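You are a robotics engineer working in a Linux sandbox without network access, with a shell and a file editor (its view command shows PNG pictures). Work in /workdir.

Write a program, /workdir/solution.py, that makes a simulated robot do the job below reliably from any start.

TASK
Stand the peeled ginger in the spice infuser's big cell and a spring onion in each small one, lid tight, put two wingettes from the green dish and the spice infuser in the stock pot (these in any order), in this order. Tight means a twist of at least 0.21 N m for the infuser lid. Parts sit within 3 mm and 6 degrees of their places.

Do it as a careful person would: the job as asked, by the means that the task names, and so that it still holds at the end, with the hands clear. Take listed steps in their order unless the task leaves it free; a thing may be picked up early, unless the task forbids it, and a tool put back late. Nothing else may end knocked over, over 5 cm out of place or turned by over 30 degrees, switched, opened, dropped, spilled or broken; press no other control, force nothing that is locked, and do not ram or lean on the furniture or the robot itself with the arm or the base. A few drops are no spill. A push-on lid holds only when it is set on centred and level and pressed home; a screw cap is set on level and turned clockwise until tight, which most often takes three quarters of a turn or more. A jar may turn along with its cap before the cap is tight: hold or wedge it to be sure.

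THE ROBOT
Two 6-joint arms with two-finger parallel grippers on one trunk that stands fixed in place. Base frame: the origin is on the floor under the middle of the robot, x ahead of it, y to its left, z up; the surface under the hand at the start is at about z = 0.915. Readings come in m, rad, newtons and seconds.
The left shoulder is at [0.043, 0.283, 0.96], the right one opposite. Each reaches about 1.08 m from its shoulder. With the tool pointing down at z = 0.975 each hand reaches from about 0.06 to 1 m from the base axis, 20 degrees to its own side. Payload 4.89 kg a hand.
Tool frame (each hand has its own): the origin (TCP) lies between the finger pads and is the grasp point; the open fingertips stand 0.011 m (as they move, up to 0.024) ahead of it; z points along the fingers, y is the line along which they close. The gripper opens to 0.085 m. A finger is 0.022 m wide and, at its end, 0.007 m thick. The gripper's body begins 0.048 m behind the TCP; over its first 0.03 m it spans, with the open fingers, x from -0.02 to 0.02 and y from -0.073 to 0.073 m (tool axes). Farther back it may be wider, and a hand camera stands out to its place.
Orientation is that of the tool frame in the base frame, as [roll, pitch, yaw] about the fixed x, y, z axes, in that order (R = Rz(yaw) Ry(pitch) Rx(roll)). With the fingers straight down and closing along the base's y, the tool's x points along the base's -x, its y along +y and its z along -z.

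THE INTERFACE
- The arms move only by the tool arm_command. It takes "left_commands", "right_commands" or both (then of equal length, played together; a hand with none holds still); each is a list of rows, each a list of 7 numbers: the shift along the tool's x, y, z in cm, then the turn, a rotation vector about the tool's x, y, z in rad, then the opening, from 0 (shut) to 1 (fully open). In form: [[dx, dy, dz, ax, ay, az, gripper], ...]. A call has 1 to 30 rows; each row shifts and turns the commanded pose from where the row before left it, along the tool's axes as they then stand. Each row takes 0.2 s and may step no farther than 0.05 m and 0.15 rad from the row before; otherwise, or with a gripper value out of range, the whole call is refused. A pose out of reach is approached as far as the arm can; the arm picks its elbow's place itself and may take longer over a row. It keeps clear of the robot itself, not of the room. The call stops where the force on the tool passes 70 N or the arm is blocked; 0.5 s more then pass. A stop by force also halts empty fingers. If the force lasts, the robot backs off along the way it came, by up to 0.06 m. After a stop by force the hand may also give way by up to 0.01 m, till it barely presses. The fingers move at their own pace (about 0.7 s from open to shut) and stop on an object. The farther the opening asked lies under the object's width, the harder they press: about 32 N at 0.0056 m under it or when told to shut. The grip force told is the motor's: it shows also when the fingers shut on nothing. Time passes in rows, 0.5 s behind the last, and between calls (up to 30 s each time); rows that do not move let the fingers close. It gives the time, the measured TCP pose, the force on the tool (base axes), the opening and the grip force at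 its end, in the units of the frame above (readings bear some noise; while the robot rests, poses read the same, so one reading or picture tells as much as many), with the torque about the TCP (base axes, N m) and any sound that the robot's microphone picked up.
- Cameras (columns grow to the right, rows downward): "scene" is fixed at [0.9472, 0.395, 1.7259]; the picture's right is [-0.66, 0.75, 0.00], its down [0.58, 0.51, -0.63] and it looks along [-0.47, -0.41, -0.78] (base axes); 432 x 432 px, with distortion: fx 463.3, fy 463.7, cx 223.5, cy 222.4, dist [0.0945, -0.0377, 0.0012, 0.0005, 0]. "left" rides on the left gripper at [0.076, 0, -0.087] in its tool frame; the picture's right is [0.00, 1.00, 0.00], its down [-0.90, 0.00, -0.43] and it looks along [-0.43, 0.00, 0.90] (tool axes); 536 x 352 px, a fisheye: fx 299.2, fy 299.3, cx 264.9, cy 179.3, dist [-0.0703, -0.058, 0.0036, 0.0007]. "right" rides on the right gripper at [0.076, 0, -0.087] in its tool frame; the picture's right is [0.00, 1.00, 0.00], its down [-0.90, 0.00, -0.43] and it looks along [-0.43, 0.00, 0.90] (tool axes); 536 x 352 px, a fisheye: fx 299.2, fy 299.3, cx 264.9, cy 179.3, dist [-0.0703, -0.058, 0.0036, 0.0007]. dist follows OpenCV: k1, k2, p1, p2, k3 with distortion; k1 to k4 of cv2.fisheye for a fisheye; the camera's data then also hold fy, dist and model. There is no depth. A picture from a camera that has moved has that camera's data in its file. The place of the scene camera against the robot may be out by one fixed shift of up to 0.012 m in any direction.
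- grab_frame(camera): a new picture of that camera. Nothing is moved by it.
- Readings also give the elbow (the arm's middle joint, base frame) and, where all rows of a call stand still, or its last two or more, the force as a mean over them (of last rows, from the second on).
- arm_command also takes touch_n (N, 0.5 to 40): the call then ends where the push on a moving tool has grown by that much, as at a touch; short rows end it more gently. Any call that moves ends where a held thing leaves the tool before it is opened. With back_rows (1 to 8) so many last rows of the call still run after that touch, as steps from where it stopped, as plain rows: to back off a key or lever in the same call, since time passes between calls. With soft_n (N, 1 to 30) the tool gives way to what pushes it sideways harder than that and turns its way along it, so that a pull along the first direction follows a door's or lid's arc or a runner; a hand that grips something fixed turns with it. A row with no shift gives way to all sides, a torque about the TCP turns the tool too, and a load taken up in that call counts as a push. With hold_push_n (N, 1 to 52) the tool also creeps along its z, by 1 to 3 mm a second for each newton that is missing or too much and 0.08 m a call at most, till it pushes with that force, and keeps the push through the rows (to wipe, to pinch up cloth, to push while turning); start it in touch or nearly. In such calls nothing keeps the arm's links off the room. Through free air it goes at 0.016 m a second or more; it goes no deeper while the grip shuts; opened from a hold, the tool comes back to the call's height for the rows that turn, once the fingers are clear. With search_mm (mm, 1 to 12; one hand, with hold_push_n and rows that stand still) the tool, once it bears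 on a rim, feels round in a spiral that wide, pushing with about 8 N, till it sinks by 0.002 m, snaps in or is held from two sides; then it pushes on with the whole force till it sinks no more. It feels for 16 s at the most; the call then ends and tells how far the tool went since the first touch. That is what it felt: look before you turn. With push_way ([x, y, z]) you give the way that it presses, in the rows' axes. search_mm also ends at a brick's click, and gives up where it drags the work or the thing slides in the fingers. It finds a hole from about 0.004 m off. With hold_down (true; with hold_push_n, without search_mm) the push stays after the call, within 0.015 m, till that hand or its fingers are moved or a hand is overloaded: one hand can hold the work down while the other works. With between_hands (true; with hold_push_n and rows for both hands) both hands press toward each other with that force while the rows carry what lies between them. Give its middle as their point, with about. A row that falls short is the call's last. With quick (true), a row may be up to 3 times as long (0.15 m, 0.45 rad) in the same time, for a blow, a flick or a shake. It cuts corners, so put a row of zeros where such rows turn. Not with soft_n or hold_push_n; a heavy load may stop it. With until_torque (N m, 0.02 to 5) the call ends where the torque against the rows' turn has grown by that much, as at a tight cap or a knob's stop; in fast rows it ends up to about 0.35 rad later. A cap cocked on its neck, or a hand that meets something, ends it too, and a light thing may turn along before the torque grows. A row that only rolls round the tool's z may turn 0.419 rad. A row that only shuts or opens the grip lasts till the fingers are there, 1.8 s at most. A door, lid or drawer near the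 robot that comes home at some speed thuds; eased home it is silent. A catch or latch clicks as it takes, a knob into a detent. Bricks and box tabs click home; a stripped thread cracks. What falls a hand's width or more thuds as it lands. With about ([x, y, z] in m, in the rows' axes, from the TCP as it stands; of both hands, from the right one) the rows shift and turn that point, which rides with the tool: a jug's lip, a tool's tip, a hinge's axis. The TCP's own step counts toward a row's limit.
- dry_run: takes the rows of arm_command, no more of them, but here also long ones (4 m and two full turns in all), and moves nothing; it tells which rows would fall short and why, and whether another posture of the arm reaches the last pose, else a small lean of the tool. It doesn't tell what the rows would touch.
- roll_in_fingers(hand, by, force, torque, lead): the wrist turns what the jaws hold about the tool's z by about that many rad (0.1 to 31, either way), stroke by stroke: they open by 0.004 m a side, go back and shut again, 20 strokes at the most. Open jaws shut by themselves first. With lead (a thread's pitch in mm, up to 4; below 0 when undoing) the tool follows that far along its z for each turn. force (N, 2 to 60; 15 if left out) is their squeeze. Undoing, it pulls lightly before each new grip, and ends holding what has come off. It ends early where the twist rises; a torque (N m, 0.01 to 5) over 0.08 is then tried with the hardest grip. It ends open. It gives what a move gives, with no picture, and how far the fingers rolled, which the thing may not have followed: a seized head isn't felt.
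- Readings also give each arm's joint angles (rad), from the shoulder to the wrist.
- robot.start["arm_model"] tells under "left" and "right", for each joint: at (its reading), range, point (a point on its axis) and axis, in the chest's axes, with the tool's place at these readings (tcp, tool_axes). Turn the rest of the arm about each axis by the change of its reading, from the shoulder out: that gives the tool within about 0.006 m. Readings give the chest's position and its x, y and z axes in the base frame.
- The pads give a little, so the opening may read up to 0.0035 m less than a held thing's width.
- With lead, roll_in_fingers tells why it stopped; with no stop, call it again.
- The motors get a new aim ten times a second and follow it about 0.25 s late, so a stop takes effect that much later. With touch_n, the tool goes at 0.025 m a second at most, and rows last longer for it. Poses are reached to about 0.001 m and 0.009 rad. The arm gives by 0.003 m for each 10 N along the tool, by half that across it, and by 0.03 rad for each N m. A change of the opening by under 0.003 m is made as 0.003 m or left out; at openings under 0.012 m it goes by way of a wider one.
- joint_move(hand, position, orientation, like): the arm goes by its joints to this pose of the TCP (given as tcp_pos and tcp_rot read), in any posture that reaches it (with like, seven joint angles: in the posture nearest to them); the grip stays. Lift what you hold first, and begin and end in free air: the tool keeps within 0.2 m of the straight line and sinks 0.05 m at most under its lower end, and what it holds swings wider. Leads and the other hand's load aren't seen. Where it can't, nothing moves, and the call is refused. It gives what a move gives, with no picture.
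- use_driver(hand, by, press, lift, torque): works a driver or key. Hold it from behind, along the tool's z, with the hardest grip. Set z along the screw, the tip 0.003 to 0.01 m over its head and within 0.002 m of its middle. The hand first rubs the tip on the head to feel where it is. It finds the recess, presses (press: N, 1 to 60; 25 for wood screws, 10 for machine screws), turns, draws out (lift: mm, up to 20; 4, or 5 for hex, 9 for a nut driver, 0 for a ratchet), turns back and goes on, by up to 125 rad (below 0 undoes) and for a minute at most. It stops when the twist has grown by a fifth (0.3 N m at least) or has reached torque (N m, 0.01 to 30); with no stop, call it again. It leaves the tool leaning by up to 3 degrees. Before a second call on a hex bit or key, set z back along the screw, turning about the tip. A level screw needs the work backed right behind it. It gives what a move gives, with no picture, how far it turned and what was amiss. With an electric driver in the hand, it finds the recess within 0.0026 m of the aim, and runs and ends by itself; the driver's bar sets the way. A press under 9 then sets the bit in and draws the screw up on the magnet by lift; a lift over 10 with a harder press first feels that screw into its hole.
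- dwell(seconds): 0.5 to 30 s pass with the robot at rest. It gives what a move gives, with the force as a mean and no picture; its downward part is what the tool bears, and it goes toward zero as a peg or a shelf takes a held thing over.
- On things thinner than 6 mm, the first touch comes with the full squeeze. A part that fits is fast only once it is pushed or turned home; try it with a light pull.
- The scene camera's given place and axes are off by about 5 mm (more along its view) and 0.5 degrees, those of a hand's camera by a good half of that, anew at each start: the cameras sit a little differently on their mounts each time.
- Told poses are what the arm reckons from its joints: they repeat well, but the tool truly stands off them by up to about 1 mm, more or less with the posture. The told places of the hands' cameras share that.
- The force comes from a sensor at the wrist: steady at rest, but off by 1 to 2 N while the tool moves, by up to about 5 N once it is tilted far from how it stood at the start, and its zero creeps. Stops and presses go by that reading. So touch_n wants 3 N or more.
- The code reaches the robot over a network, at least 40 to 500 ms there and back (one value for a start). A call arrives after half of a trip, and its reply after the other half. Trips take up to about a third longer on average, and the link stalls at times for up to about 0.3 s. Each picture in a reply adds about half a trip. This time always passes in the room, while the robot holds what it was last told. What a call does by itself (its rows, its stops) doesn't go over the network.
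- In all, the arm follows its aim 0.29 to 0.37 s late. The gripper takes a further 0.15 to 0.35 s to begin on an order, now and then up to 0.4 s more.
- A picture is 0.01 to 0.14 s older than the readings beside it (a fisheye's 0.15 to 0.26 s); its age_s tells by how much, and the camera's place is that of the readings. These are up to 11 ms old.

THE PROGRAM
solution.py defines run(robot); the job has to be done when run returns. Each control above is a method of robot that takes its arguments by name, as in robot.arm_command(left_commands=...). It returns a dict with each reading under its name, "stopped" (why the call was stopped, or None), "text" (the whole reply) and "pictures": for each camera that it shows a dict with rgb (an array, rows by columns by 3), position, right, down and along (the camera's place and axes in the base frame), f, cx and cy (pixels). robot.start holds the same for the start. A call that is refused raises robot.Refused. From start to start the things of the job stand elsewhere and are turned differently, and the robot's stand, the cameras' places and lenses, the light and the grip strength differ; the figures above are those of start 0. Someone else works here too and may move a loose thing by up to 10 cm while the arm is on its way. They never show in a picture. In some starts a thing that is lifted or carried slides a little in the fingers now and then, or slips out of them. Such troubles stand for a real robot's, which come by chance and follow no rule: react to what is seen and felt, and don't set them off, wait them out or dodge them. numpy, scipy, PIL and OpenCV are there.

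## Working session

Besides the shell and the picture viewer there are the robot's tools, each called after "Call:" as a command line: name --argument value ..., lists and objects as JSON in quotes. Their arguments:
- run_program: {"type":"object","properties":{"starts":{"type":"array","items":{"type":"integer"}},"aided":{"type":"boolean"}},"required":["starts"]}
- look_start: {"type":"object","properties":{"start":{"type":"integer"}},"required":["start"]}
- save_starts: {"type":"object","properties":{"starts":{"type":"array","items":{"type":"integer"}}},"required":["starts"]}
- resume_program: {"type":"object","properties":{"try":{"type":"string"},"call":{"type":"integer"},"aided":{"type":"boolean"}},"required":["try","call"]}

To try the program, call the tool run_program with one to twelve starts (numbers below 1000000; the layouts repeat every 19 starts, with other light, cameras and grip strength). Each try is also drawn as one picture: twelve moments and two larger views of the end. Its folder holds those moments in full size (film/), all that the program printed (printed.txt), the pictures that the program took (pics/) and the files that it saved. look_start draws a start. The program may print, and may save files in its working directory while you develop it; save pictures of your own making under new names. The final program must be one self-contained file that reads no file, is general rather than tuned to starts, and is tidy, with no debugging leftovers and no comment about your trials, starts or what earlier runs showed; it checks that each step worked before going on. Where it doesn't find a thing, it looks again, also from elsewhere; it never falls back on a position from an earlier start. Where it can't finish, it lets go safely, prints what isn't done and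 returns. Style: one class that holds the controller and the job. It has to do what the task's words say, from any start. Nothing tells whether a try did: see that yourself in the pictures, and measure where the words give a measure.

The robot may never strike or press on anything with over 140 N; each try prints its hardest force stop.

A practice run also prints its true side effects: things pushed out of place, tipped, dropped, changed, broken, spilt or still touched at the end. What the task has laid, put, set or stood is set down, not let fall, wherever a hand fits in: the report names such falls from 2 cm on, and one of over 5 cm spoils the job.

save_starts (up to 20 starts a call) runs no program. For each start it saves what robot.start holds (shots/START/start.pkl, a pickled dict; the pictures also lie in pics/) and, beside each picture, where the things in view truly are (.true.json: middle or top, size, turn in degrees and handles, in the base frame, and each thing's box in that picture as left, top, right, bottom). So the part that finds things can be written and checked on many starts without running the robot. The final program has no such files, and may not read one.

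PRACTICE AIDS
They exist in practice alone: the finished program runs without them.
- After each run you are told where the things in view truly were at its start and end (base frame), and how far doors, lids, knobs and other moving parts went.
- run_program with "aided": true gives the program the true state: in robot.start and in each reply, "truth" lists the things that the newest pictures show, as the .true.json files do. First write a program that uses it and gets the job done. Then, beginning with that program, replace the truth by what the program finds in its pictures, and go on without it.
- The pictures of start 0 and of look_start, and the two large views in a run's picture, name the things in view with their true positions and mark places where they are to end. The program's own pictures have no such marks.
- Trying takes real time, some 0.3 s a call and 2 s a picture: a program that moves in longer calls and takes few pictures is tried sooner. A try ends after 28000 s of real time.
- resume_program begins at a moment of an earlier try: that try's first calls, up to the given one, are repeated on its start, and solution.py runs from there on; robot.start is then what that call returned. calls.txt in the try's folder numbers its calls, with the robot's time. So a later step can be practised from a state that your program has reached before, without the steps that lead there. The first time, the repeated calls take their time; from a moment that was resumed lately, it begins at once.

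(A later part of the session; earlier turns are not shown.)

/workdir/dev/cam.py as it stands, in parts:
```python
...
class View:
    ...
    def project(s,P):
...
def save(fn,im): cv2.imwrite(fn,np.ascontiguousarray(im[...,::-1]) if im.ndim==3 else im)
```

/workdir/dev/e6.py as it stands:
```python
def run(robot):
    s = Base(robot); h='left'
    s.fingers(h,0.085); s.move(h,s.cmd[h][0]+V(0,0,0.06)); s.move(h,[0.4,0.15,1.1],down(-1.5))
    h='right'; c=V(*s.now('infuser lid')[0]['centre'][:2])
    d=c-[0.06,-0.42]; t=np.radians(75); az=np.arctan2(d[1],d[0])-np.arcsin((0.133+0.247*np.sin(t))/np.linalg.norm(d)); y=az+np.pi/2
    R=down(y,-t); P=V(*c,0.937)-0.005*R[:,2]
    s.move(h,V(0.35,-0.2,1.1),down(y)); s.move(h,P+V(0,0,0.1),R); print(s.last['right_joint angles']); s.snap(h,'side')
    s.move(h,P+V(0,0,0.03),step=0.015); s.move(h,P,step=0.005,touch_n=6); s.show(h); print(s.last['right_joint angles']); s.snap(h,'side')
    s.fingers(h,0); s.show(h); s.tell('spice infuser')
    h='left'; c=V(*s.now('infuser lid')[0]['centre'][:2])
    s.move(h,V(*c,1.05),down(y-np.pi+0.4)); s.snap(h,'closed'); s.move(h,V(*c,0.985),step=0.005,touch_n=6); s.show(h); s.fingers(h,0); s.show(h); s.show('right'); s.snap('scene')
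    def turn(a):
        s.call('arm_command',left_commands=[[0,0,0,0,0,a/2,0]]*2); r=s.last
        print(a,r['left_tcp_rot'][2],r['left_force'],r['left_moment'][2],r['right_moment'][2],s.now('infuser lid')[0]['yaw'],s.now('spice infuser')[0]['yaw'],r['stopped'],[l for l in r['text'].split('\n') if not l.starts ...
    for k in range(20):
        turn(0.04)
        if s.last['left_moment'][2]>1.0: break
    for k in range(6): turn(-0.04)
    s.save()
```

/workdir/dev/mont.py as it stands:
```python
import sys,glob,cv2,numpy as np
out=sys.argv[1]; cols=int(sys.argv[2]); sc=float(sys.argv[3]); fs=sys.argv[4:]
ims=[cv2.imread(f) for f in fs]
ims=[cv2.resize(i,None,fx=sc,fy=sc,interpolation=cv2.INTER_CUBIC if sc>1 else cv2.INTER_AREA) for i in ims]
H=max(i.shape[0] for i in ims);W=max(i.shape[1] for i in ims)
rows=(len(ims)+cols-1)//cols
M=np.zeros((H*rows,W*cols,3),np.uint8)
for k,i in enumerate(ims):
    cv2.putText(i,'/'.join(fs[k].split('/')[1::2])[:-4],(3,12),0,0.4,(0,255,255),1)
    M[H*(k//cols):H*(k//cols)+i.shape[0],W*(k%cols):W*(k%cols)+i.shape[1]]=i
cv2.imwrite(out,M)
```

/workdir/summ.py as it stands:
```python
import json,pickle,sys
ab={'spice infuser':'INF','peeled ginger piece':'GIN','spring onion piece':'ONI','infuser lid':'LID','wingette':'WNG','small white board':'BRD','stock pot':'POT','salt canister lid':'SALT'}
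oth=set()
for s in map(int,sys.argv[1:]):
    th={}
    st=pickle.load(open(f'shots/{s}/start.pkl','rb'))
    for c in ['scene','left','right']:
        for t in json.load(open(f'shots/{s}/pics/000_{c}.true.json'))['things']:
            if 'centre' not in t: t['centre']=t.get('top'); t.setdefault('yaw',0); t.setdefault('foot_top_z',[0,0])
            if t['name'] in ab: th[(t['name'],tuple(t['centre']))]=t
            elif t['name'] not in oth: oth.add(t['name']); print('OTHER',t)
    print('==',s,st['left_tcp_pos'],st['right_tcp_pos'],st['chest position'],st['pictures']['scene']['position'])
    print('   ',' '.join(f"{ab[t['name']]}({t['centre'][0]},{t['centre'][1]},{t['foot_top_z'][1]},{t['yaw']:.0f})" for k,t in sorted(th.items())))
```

Call:
resume_program --try "runs/008_start0" --call 122 --aided true

```text
start 0: the program ran to its end; ended at 291 s after 41 calls; force stops 0; side effects: infuser lid is still touched; picture: runs/011_start0/film.png
truly, at the start (base frame, m): spice infuser middle [0.407, 0.123, 0.945], turned -98.0 degrees; peeled ginger piece middle [0.6, 0.155, 0.947], turned 0.0 degrees; spring onion piece middle [0.522, 0.157, 0.947], turned -90.0 degrees; spring onion piece middle [0.522, 0.107, 0.947], turned -90.0 degrees; spring onion piece middle [0.586, 0.103, 0.947], turned -90.0 degrees; infuser lid middle [0.56, 0.228, 0.937], turned -90.0 degrees; wingette middle [0.742, 0.218, 0.931], turned -86.0 degrees; wingette middle [0.678, 0.218, 0.931], turned -94.0 degrees; small white board middle [0.56, 0.175, 0.919], turned -90.0 degrees; stock pot middle [0.68, -0.217, 1.003], turned -90.0 degrees; chicken wing middle [0.633, -0.254, 0.94]; trivet middle [0.62, 0.39, 0.924], turned -90.0 degrees; salt canister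 lid middle [0.789, 0.077, 1.06], turned -28.0 degrees
truly, at the end (base frame, m): spice infuser middle [0.406, 0.0, 0.945], turned -12.0 degrees; infuser lid middle [0.406, 0.0, 0.981], turned 86.0 degrees; wingette middle [0.742, 0.218, 0.931], turned -86.0 degrees; wingette middle [0.678, 0.218, 0.931], turned -94.0 degrees; small white board middle [0.56, 0.175, 0.919], turned -90.0 degrees; chicken wing middle [0.633, -0.254, 0.94]; stock pot middle [0.68, -0.217, 1.003], turned -90.0 degrees; green dish middle [0.71, 0.218, 0.921], turned -90.0 degrees; red salt canister middle [0.789, 0.077, 0.989], turned -28.0 degrees; salt canister lid middle [0.789, 0.077, 1.06], turned -28.0 degrees; trivet middle [0.62, 0.39, 0.924], turned -90.0 degrees
truly, parts that move: top pantry drawers pan drawer slides from 0 (shut) to 475 (open) mm: 0 at the start, 0 to 0 on the way, 0 at the end
[0.126, 0.054, 0.0, 2.318, 2.36, 0.265, -1.583]
STOP stopped in row 3 (right hand): the force on the tool changed by as muc
 t 237.6 [0.4065, -0.0045, 0.9733] [-3.14, 1.241, -1.447] F [-0.2, 3.3, 2.3] M [-0.43, -0.05, -0.04] w 0.0852 0.0  []
[0.141, 0.204, 0.0, 2.368, 2.625, 0.33, -1.515]
 t 240.9 [0.4065, -0.0043, 0.9737] [-3.133, 1.252, -1.44] F [-0.3, 2.9, 1.7] M [-0.34, -0.04, -0.06] w 0.0604 31.7  []
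    [('spice in', [0.406, 0.0, 0.945], -13.0, 0)]
STOP stopped in row 12 (left hand): the force on the tool changed by as muc
 t 246.8 [0.4066, -0.0001, 1.0074] [-3.129, 0.002, 2.096] F [1.0, 0.7, 1.1] M [0.03, 0.14, -0.03] w 0.0852 0.6  []
 t 250.1 [0.4054, -0.0003, 1.0073] [-3.135, 0.0, 2.096] F [-2.1, -1.6, 0.3] M [-0.06, 0.12, 0.01] w 0.022 32.2  []
 t 250.1 [0.4068, -0.0038, 0.9737] [-3.133, 1.252, -1.442] F [1.9, 4.9, 1.8] M [-0.39, -0.06, -0.09] w 0.0604 31.7  []
0.04 2.065 [-1.6, -2.7, 0.0] 0.16 -0.27 85.0 -13.0 None []
0.04 2.03 [-2.2, -2.9, 0.1] 0.27 -0.38 85.0 -13.0 None []
0.04 1.991 [-1.9, -2.5, -0.4] 0.23 -0.33 85.0 -13.0 None []
0.04 1.95 [-1.6, -2.7, -0.2] 0.26 -0.41 85.0 -13.0 None []
0.04 1.906 [-1.6, -2.9, -0.5] 0.26 -0.4 85.0 -13.0 None []
0.04 1.871 [-2.3, -2.9, -0.2] 0.26 -0.37 85.0 -13.0 None []
0.04 1.831 [-1.5, -2.8, -0.3] 0.29 -0.44 85.0 -13.0 None []
0.04 1.789 [-1.9, -2.8, 0.2] 0.26 -0.35 85.0 -13.0 None []
0.04 1.748 [-2.9, -0.8, -0.5] 0.22 -0.36 85.0 -13.0 None []
0.04 1.71 [-2.7, -2.5, -0.6] 0.25 -0.37 85.0 -13.0 None []
0.04 1.668 [-2.6, -2.4, -0.1] 0.24 -0.37 85.0 -13.0 None []
0.04 1.625 [-3.0, -1.4, -0.4] 0.25 -0.36 85.0 -13.0 None []
0.04 1.59 [-2.5, -1.6, 0.1] 0.25 -0.34 85.0 -13.0 None []
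0.04 1.544 [-2.6, -1.7, -0.1] 0.22 -0.31 85.0 -13.0 None []
0.04 1.506 [-3.6, -0.8, -0.6] 0.26 -0.34 85.0 -13.0 None []
0.04 1.465 [-1.0, -1.1, -0.1] 0.24 -0.35 85.0 -13.0 None []
0.04 1.426 [-1.5, -0.4, -0.6] 0.21 -0.29 85.0 -13.0 None []
0.04 1.382 [-2.2, 0.6, -0.7] 0.22 -0.32 85.0 -13.0 None []
0.04 1.346 [-1.9, -0.4, -0.9] 0.25 -0.34 85.0 -13.0 None []
0.04 1.307 [-2.4, -1.3, -0.4] 0.25 -0.32 85.0 -13.0 None []
-0.04 1.328 [-2.1, 3.6, 0.0] -0.25 0.18 86.0 -12.0 None []
-0.04 1.369 [-2.7, 2.0, -0.4] -0.28 0.23 86.0 -12.0 None []
-0.04 1.41 [-2.9, 2.2, -0.2] -0.27 0.17 86.0 -12.0 None []
-0.04 1.445 [-3.3, 2.4, -0.6] -0.31 0.24 86.0 -12.0 None []
-0.04 1.491 [-2.6, 2.5, -0.3] -0.27 0.2 86.0 -12.0 None []
-0.04 1.525 [-2.4, 1.8, -0.8] -0.24 0.14 86.0 -12.0 None []
```

```bash
cd /workdir; R=$(ls -d runs/*|tail -1); head -12 $R/printed.txt | cut -c1-200;  python3 dev/mont.py pics/m.png 2 1 $(ls $R/pics/*.png | tail -4)
```

```text
[0.126, 0.054, 0.0, 2.318, 2.36, 0.265, -1.583]
STOP stopped in row 3 (right hand): the force on the tool changed by as muc
 t 237.6 [0.4065, -0.0045, 0.9733] [-3.14, 1.241, -1.447] F [-0.2, 3.3, 2.3] M [-0.43, -0.05, -0.04] w 0.0852 0.0  []
[0.141, 0.204, 0.0, 2.368, 2.625, 0.33, -1.515]
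 t 240.9 [0.4065, -0.0043, 0.9737] [-3.133, 1.252, -1.44] F [-0.3, 2.9, 1.7] M [-0.34, -0.04, -0.06] w 0.0604 31.7  []
    [('spice in', [0.406, 0.0, 0.945], -13.0, 0)]
STOP stopped in row 12 (left hand): the force on the tool changed by as muc
 t 246.8 [0.4066, -0.0001, 1.0074] [-3.129, 0.002, 2.096] F [1.0, 0.7, 1.1] M [0.03, 0.14, -0.03] w 0.0852 0.6  []
 t 250.1 [0.4054, -0.0003, 1.0073] [-3.135, 0.0, 2.096] F [-2.1, -1.6, 0.3] M [-0.06, 0.12, 0.01] w 0.022 32.2  []
 t 250.1 [0.4068, -0.0038, 0.9737] [-3.133, 1.252, -1.442] F [1.9, 4.9, 1.8] M [-0.39, -0.06, -0.09] w 0.0604 31.7  []
0.04 2.065 [-1.6, -2.7, 0.0] 0.16 -0.27 85.0 -13.0 None []
0.04 2.03 [-2.2, -2.9, 0.1] 0.27 -0.38 85.0 -13.0 None []
```

View /workdir/pics/m.png

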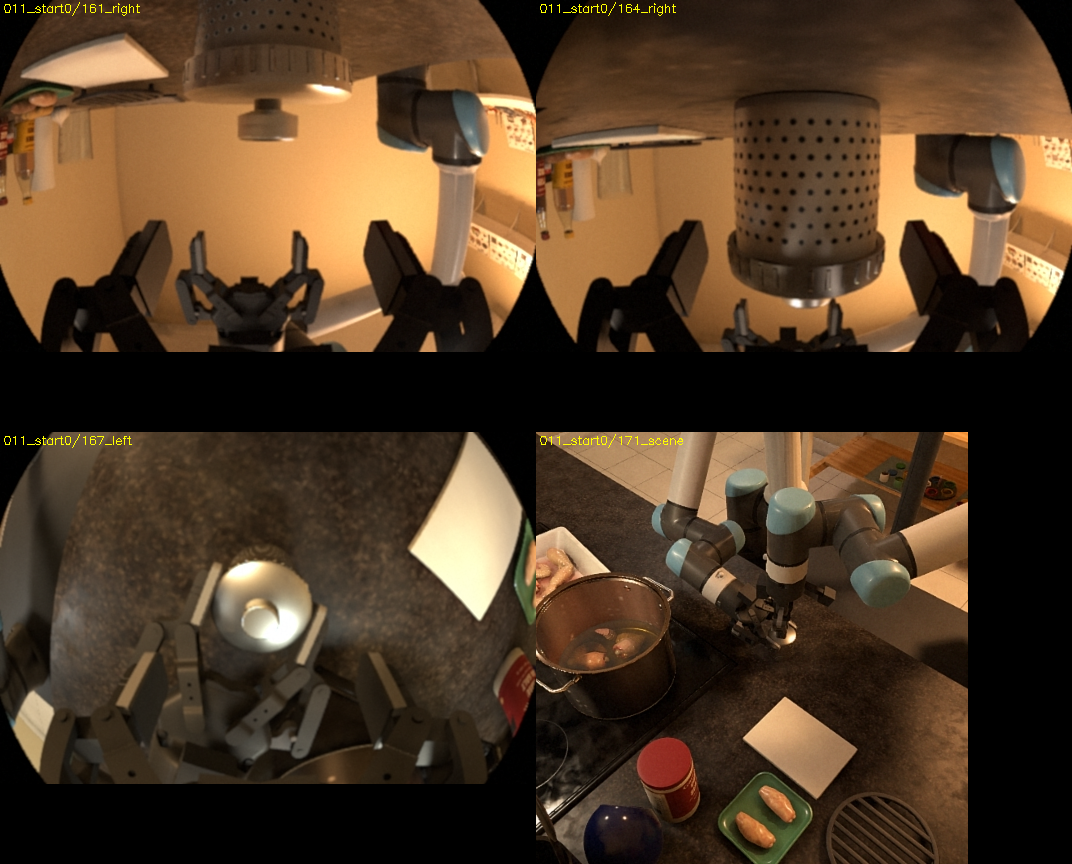

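```bash
cd /workdir; sed -i 's/R=down(y,-t)/R=down(y-np.pi,t)/; s/1.1),down(y));/1.1),down(y-np.pi));/; s/; s.snap(h,.side.)$//' dev/e6.py; cat dev/base.py dev/e6.py > solution.py
```

```text
(no output)
```

Call:
resume_program --try "runs/008_start0" --call 122 --aided true

```text
start 0: the program ran to its end; ended at 290 s after 39 calls; force stops 0; side effects: infuser is still touched; infuser lid is still touched; picture: runs/012_start0/film.png
truly, at the start (base frame, m): spice infuser middle [0.407, 0.123, 0.945], turned -98.0 degrees; peeled ginger piece middle [0.6, 0.155, 0.947], turned 0.0 degrees; spring onion piece middle [0.522, 0.157, 0.947], turned -90.0 degrees; spring onion piece middle [0.522, 0.107, 0.947], turned -90.0 degrees; spring onion piece middle [0.586, 0.103, 0.947], turned -90.0 degrees; infuser lid middle [0.56, 0.228, 0.937], turned -90.0 degrees; wingette middle [0.742, 0.218, 0.931], turned -86.0 degrees; wingette middle [0.678, 0.218, 0.931], turned -94.0 degrees; small white board middle [0.56, 0.175, 0.919], turned -90.0 degrees; stock pot middle [0.68, -0.217, 1.003], turned -90.0 degrees; chicken wing middle [0.633, -0.254, 0.94]; trivet middle [0.62, 0.39, 0.924], turned -90.0 degrees; salt canister lid middle [0.789, 0.077, 1.06], turned -28.0 degrees
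truly, at the end (base frame, m): spice infuser middle [0.405, -0.001, 0.945], turned -19.0 degrees; infuser lid middle [0.405, -0.001, 0.98], turned 77.0 degrees; wingette middle [0.742, 0.218, 0.931], turned -86.0 degrees; wingette middle [0.678, 0.218, 0.931], turned -94.0 degrees; small white board middle [0.56, 0.175, 0.919], turned -90.0 degrees; chicken wing middle [0.633, -0.254, 0.94]; stock pot middle [0.68, -0.217, 1.003], turned -90.0 degrees; green dish middle [0.71, 0.218, 0.921], turned -90.0 degrees; red salt canister middle [0.789, 0.077, 0.989], turned -28.0 degrees; salt canister lid middle [0.789, 0.077, 1.06], turned -28.0 degrees; trivet middle [0.62, 0.39, 0.924], turned -90.0 degrees
truly, parts that move: top pantry drawers pan drawer slides from 0 (shut) to 475 (open) mm: 0 at the start, 0 to 0 on the way, 0 at the end
[0.126, 0.052, 0.0, 2.314, 2.34, 0.264, 1.541]
STOP stopped in row 7 (right hand): the force on the tool changed by as muc
 t 237.4 [0.4061, -0.0057, 0.9444] [-3.138, -1.305, 1.7] F [-0.1, 3.3, 2.2] M [-0.42, -0.04, -0.02] w 0.0852 0.0  []
[0.126, 0.311, 0.0, 2.391, 2.677, 0.265, 1.548]
 t 240.1 [0.406, -0.0058, 0.9447] [3.14, -1.307, 1.705] F [-0.5, 2.9, 2.3] M [-0.39, -0.05, -0.05] w 0.0536 31.2  []
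    [('spice in', [0.405, 0.0, 0.945], -13.0, 0)]
 t 246.6 [0.4048, 0.0001, 0.9849] [-3.135, 0.0, 2.096] F [0.3, -0.2, 0.0] M [0.03, 0.05, 0.0] w 0.0848 0.1  []
 t 249.2 [0.404, -0.0006, 0.9854] [-3.135, -0.002, 2.096] F [-0.6, -1.3, 2.4] M [-0.04, 0.28, -0.05] w 0.0608 31.3  []
 t 249.2 [0.4061, -0.0058, 0.9447] [3.137, -1.307, 1.708] F [1.0, 3.0, 3.5] M [-0.6, -0.12, 0.02] w 0.0536 31.9  []
0.04 2.068 [-2.3, -3.5, 2.9] 0.26 -0.33 84.0 -13.0 None []
0.04 2.028 [-2.0, -4.0, 2.1] 0.27 -0.29 82.0 -13.0 None []
0.04 1.99 [-0.7, -5.3, 2.7] 0.35 -0.43 80.0 -13.0 None []
0.04 1.951 [-0.8, -5.2, 1.9] 0.37 -0.45 77.0 -13.0 None []
0.04 1.913 [-1.3, -5.0, 3.0] 0.38 -0.5 75.0 -13.0 None []
0.04 1.867 [-1.7, -4.1, 2.3] 0.39 -0.4 73.0 -13.0 None []
0.04 1.84 [-1.6, -5.7, 2.1] 0.7 -0.78 72.0 -14.0 None []
0.04 1.799 [-0.9, -3.5, 1.9] 0.66 -0.74 72.0 -14.0 None []
0.04 1.763 [-2.2, -3.1, 0.6] 0.8 -0.87 72.0 -14.0 None []
0.04 1.723 [-0.8, -0.9, 0.6] 0.91 -0.94 72.0 -14.0 None []
0.04 1.677 [-0.4, -0.7, 0.9] 0.7 -0.78 72.0 -14.0 None []
0.04 1.637 [0.0, -0.3, -0.2] 0.63 -0.72 72.0 -14.0 None []
0.04 1.593 [0.3, -0.3, -0.5] 0.53 -0.59 72.0 -14.0 None []
0.04 1.546 [0.2, -0.5, -0.7] 0.42 -0.51 72.0 -13.0 None []
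0.04 1.504 [-0.1, 0.5, -0.4] 0.26 -0.35 73.0 -13.0 None []
0.04 1.471 [0.0, -1.9, 0.3] 0.57 -0.67 72.0 -14.0 None []
0.04 1.438 [0.2, -1.2, 2.3] 0.8 -0.89 72.0 -14.0 None []
0.04 1.407 [2.0, -1.6, 1.9] 0.91 -0.97 71.0 -15.0 None []
0.04 1.361 [1.9, -1.9, 2.5] 0.83 -0.95 68.0 -18.0 None []
0.04 1.314 [1.2, 0.5, 2.3] 0.69 -0.72 65.0 -20.0 None []
-0.04 1.332 [1.4, 6.6, 2.8] -0.04 -0.05 66.0 -19.0 None []
-0.04 1.361 [1.9, 8.1, 1.7] -0.36 0.35 68.0 -19.0 None []
-0.04 1.4 [0.2, 7.5, 2.2] -0.39 0.29 70.0 -19.0 None []
-0.04 1.445 [0.8, 9.2, 0.9] -0.39 0.31 73.0 -19.0 None []
-0.04 1.484 [0.2, 10.0, 4.0] -0.37 0.29 75.0 -19.0 None []
-0.04 1.522 [0.5, 9.4, 3.3] -0.33 0.27 77.0 -19.0 None []
```

```bash
cd /workdir; R=$(ls -d runs/*|tail -1); head -3 $R/printed.txt | cut -c1-200;  python3 dev/mont.py pics/m.png 2 1.3 $(ls $R/pics/*.png | tail -2)
```

```text
[0.126, 0.052, 0.0, 2.314, 2.34, 0.264, 1.541]
STOP stopped in row 7 (right hand): the force on the tool changed by as muc
 t 237.4 [0.4061, -0.0057, 0.9444] [-3.138, -1.305, 1.7] F [-0.1, 3.3, 2.2] M [-0.42, -0.04, -0.02] w 0.0852 0.0  []
```

View /workdir/pics/m.png

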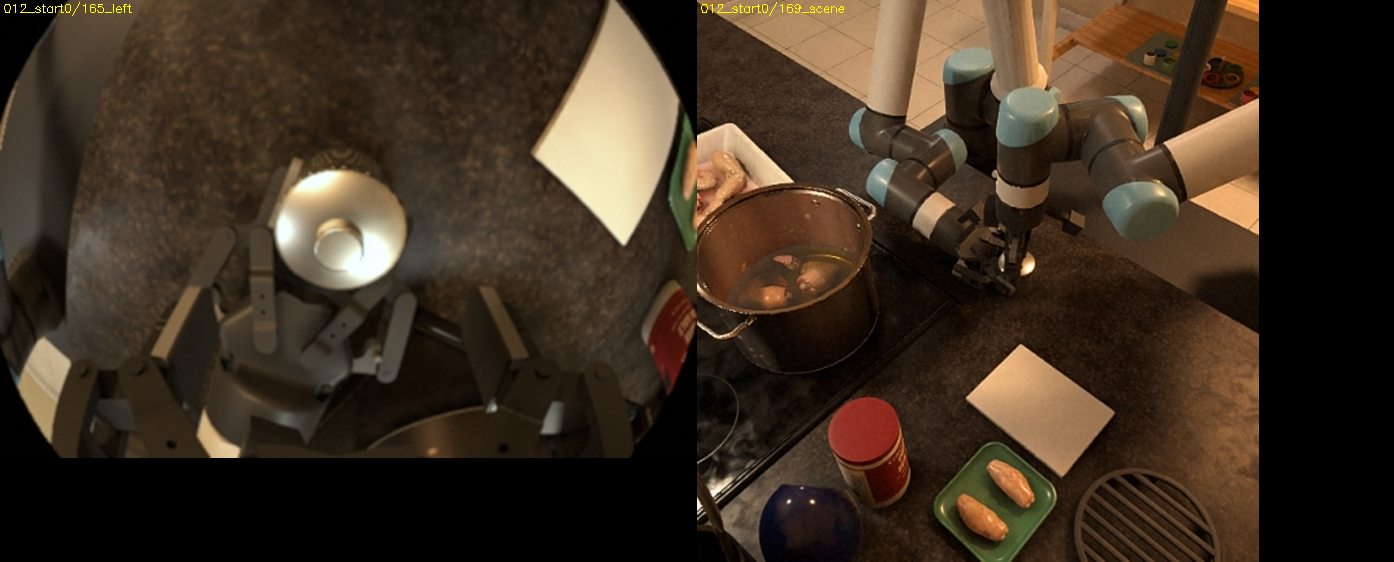

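```bash
cd /workdir; cat > /tmp/a.py <<'E'
import sys; sys.path.insert(0,'/workdir/dev')
from cam import *; import pickle,json
img=np.full((800,1600,3),255,np.uint8)
cols={'spring onion piece':(0,180,0),'peeled ginger piece':(230,170,0),'wingette':(255,0,100),'small white board':(0,0,255),'dish':(0,90,90),'counter':(0,0,0),'salt canister lid':(160,0,0)}
def pt(c,o): return (int(o+250+250*np.log(c[0]/c[1])),int(650-330*np.log(c[1]/c[2])))
for o in (0,800):
  for a in np.arange(-1,2.1,0.25):
    cv2.line(img,(int(o+250+250*a),0),(int(o+250+250*a),800),(220,220,220)); cv2.putText(img,str(a),(int(o+250+250*a),790),0,0.4,(0,0,0))
    cv2.line(img,(o,int(650-330*a)),(o+800,int(650-330*a)),(220,220,220)); cv2.putText(img,str(a),(o,int(650-330*a)),0,0.4,(0,0,0))
for i in range(39):
    st=pickle.load(open(f'shots/{i}/start.pkl','rb')); T={}
    for c in ['scene','left','right']:
        for t in json.load(open(f'shots/{i}/pics/000_{c}.true.json'))['things']:
            if t['name'] in cols: T[(t['name'],tuple(t['centre']))]=t
    g=[k[1] for k in T if 'ginger' in k[0]][0]; w=np.mean([k[1] for k in T if 'wing' in k[0]],0)
    L=[k for k in T if 'board' not in k[0]]+[('small white board',(g[0]-0.045,g[1]+0.015,0.923)),('dish',(w[0]-0.02,w[1]+0.05,0.92)),('counter',(g[0]-0.25,g[1]+0.05,0.915))]
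    for c in ['left']:
        v=View(st['pictures'][c]); im=cv2.blur(v.rgb,(3,3)).astype(float)+4
        def col(p):
            u=v.project(p).round().astype(int)
            if 0<u[0]<535 and 0<u[1]<340 and (u[1]<215 or abs(u[0]-265)<90): return im[u[1],u[0]]
        b=col(L[-3][1])
        for n,p in L:
            k=col(p)
            if k is None: continue
            cv2.circle(img,pt(k,0),3,cols[n],-1)
            if b is not None: cv2.circle(img,pt(k/b,800),3,cols[n],-1)
save('pics/m.png',img)
E
python3 /tmp/a.py; python3 summ.py 19 20 26 38 | grep -v OTHER; python3 dev/mont.py pics/m2.png 5 0.6 $(for i in $(seq 19 38); do echo shots/$i/pics/000_left.png; done)
```

```text
== 19 [0.553, 0.4341, 1.1856] [0.458, -0.1224, 1.2262] [0.0001, -0.0001, 0.96] [0.9461 0.6469 2.163 ]
    LID(0.56,0.228,0.951,-90) GIN(0.6,0.155,0.972,0) BRD(0.56,0.175,0.923,-90) INF(0.407,0.123,0.975,-98) ONI(0.522,0.107,0.972,-90) ONI(0.522,0.157,0.972,-90) ONI(0.586,0.103,0.972,-90) POT(0.68,-0.217,1.09,-90) WNG(0.678,0.218,0.942,-94) WNG(0.742,0.218,0.942,-86)
== 20 [0.5169, 0.2168, 1.2191] [0.5247, -0.1965, 1.1944] [0.0001, -0.0001, 0.9602] [ 0.3546 -0.8313  1.5451]
    LID(0.559,0.148,0.951,-11) GIN(0.623,0.054,0.972,-6) SALT(0.838,-0.023,1.066,-28) BRD(0.585,0.078,0.923,-96) INF(0.64,-0.098,0.975,24) ONI(0.54,0.015,0.972,-96) ONI(0.545,0.064,0.972,-96) ONI(0.603,0.004,0.972,-96) POT(0.73,-0.317,1.09,-90) WNG(0.724,0.115,0.942,-94) WNG(0.788,0.116,0.942,-86)
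== 26 [0.5461, 0.3535, 1.1902] [0.3852, -0.0451, 1.2447] [-0.0001, -0.0002, 0.96] [1.0797 0.3837 1.7682]
    LID(0.608,0.3,0.958,161) GIN(0.7,0.205,0.972,0) SALT(0.889,0.127,1.066,-28) BRD(0.66,0.225,0.923,-90) INF(0.523,0.104,0.975,140) ONI(0.622,0.157,0.972,-90) ONI(0.622,0.207,0.972,-90) ONI(0.686,0.153,0.972,-90) WNG(0.787,0.267,0.942,-95) WNG(0.851,0.265,0.942,-87)
== 38 [0.5322, 0.2872, 1.1903] [0.4634, -0.1019, 1.194] [-0.0001, -0.0, 0.9599] [0.8985 0.3323 1.8158]
    LID(0.56,0.228,0.951,-90) GIN(0.6,0.155,0.972,0) SALT(0.789,0.077,1.066,-28) BRD(0.56,0.175,0.923,-90) INF(0.407,0.123,0.975,-98) ONI(0.522,0.107,0.972,-90) ONI(0.522,0.157,0.972,-90) ONI(0.586,0.103,0.972,-90) POT(0.68,-0.217,0,-90) POT(0.68,-0.217,1.09,-90) WNG(0.678,0.218,0.942,-94) WNG(0.742,0.218,0.942,-86)
```

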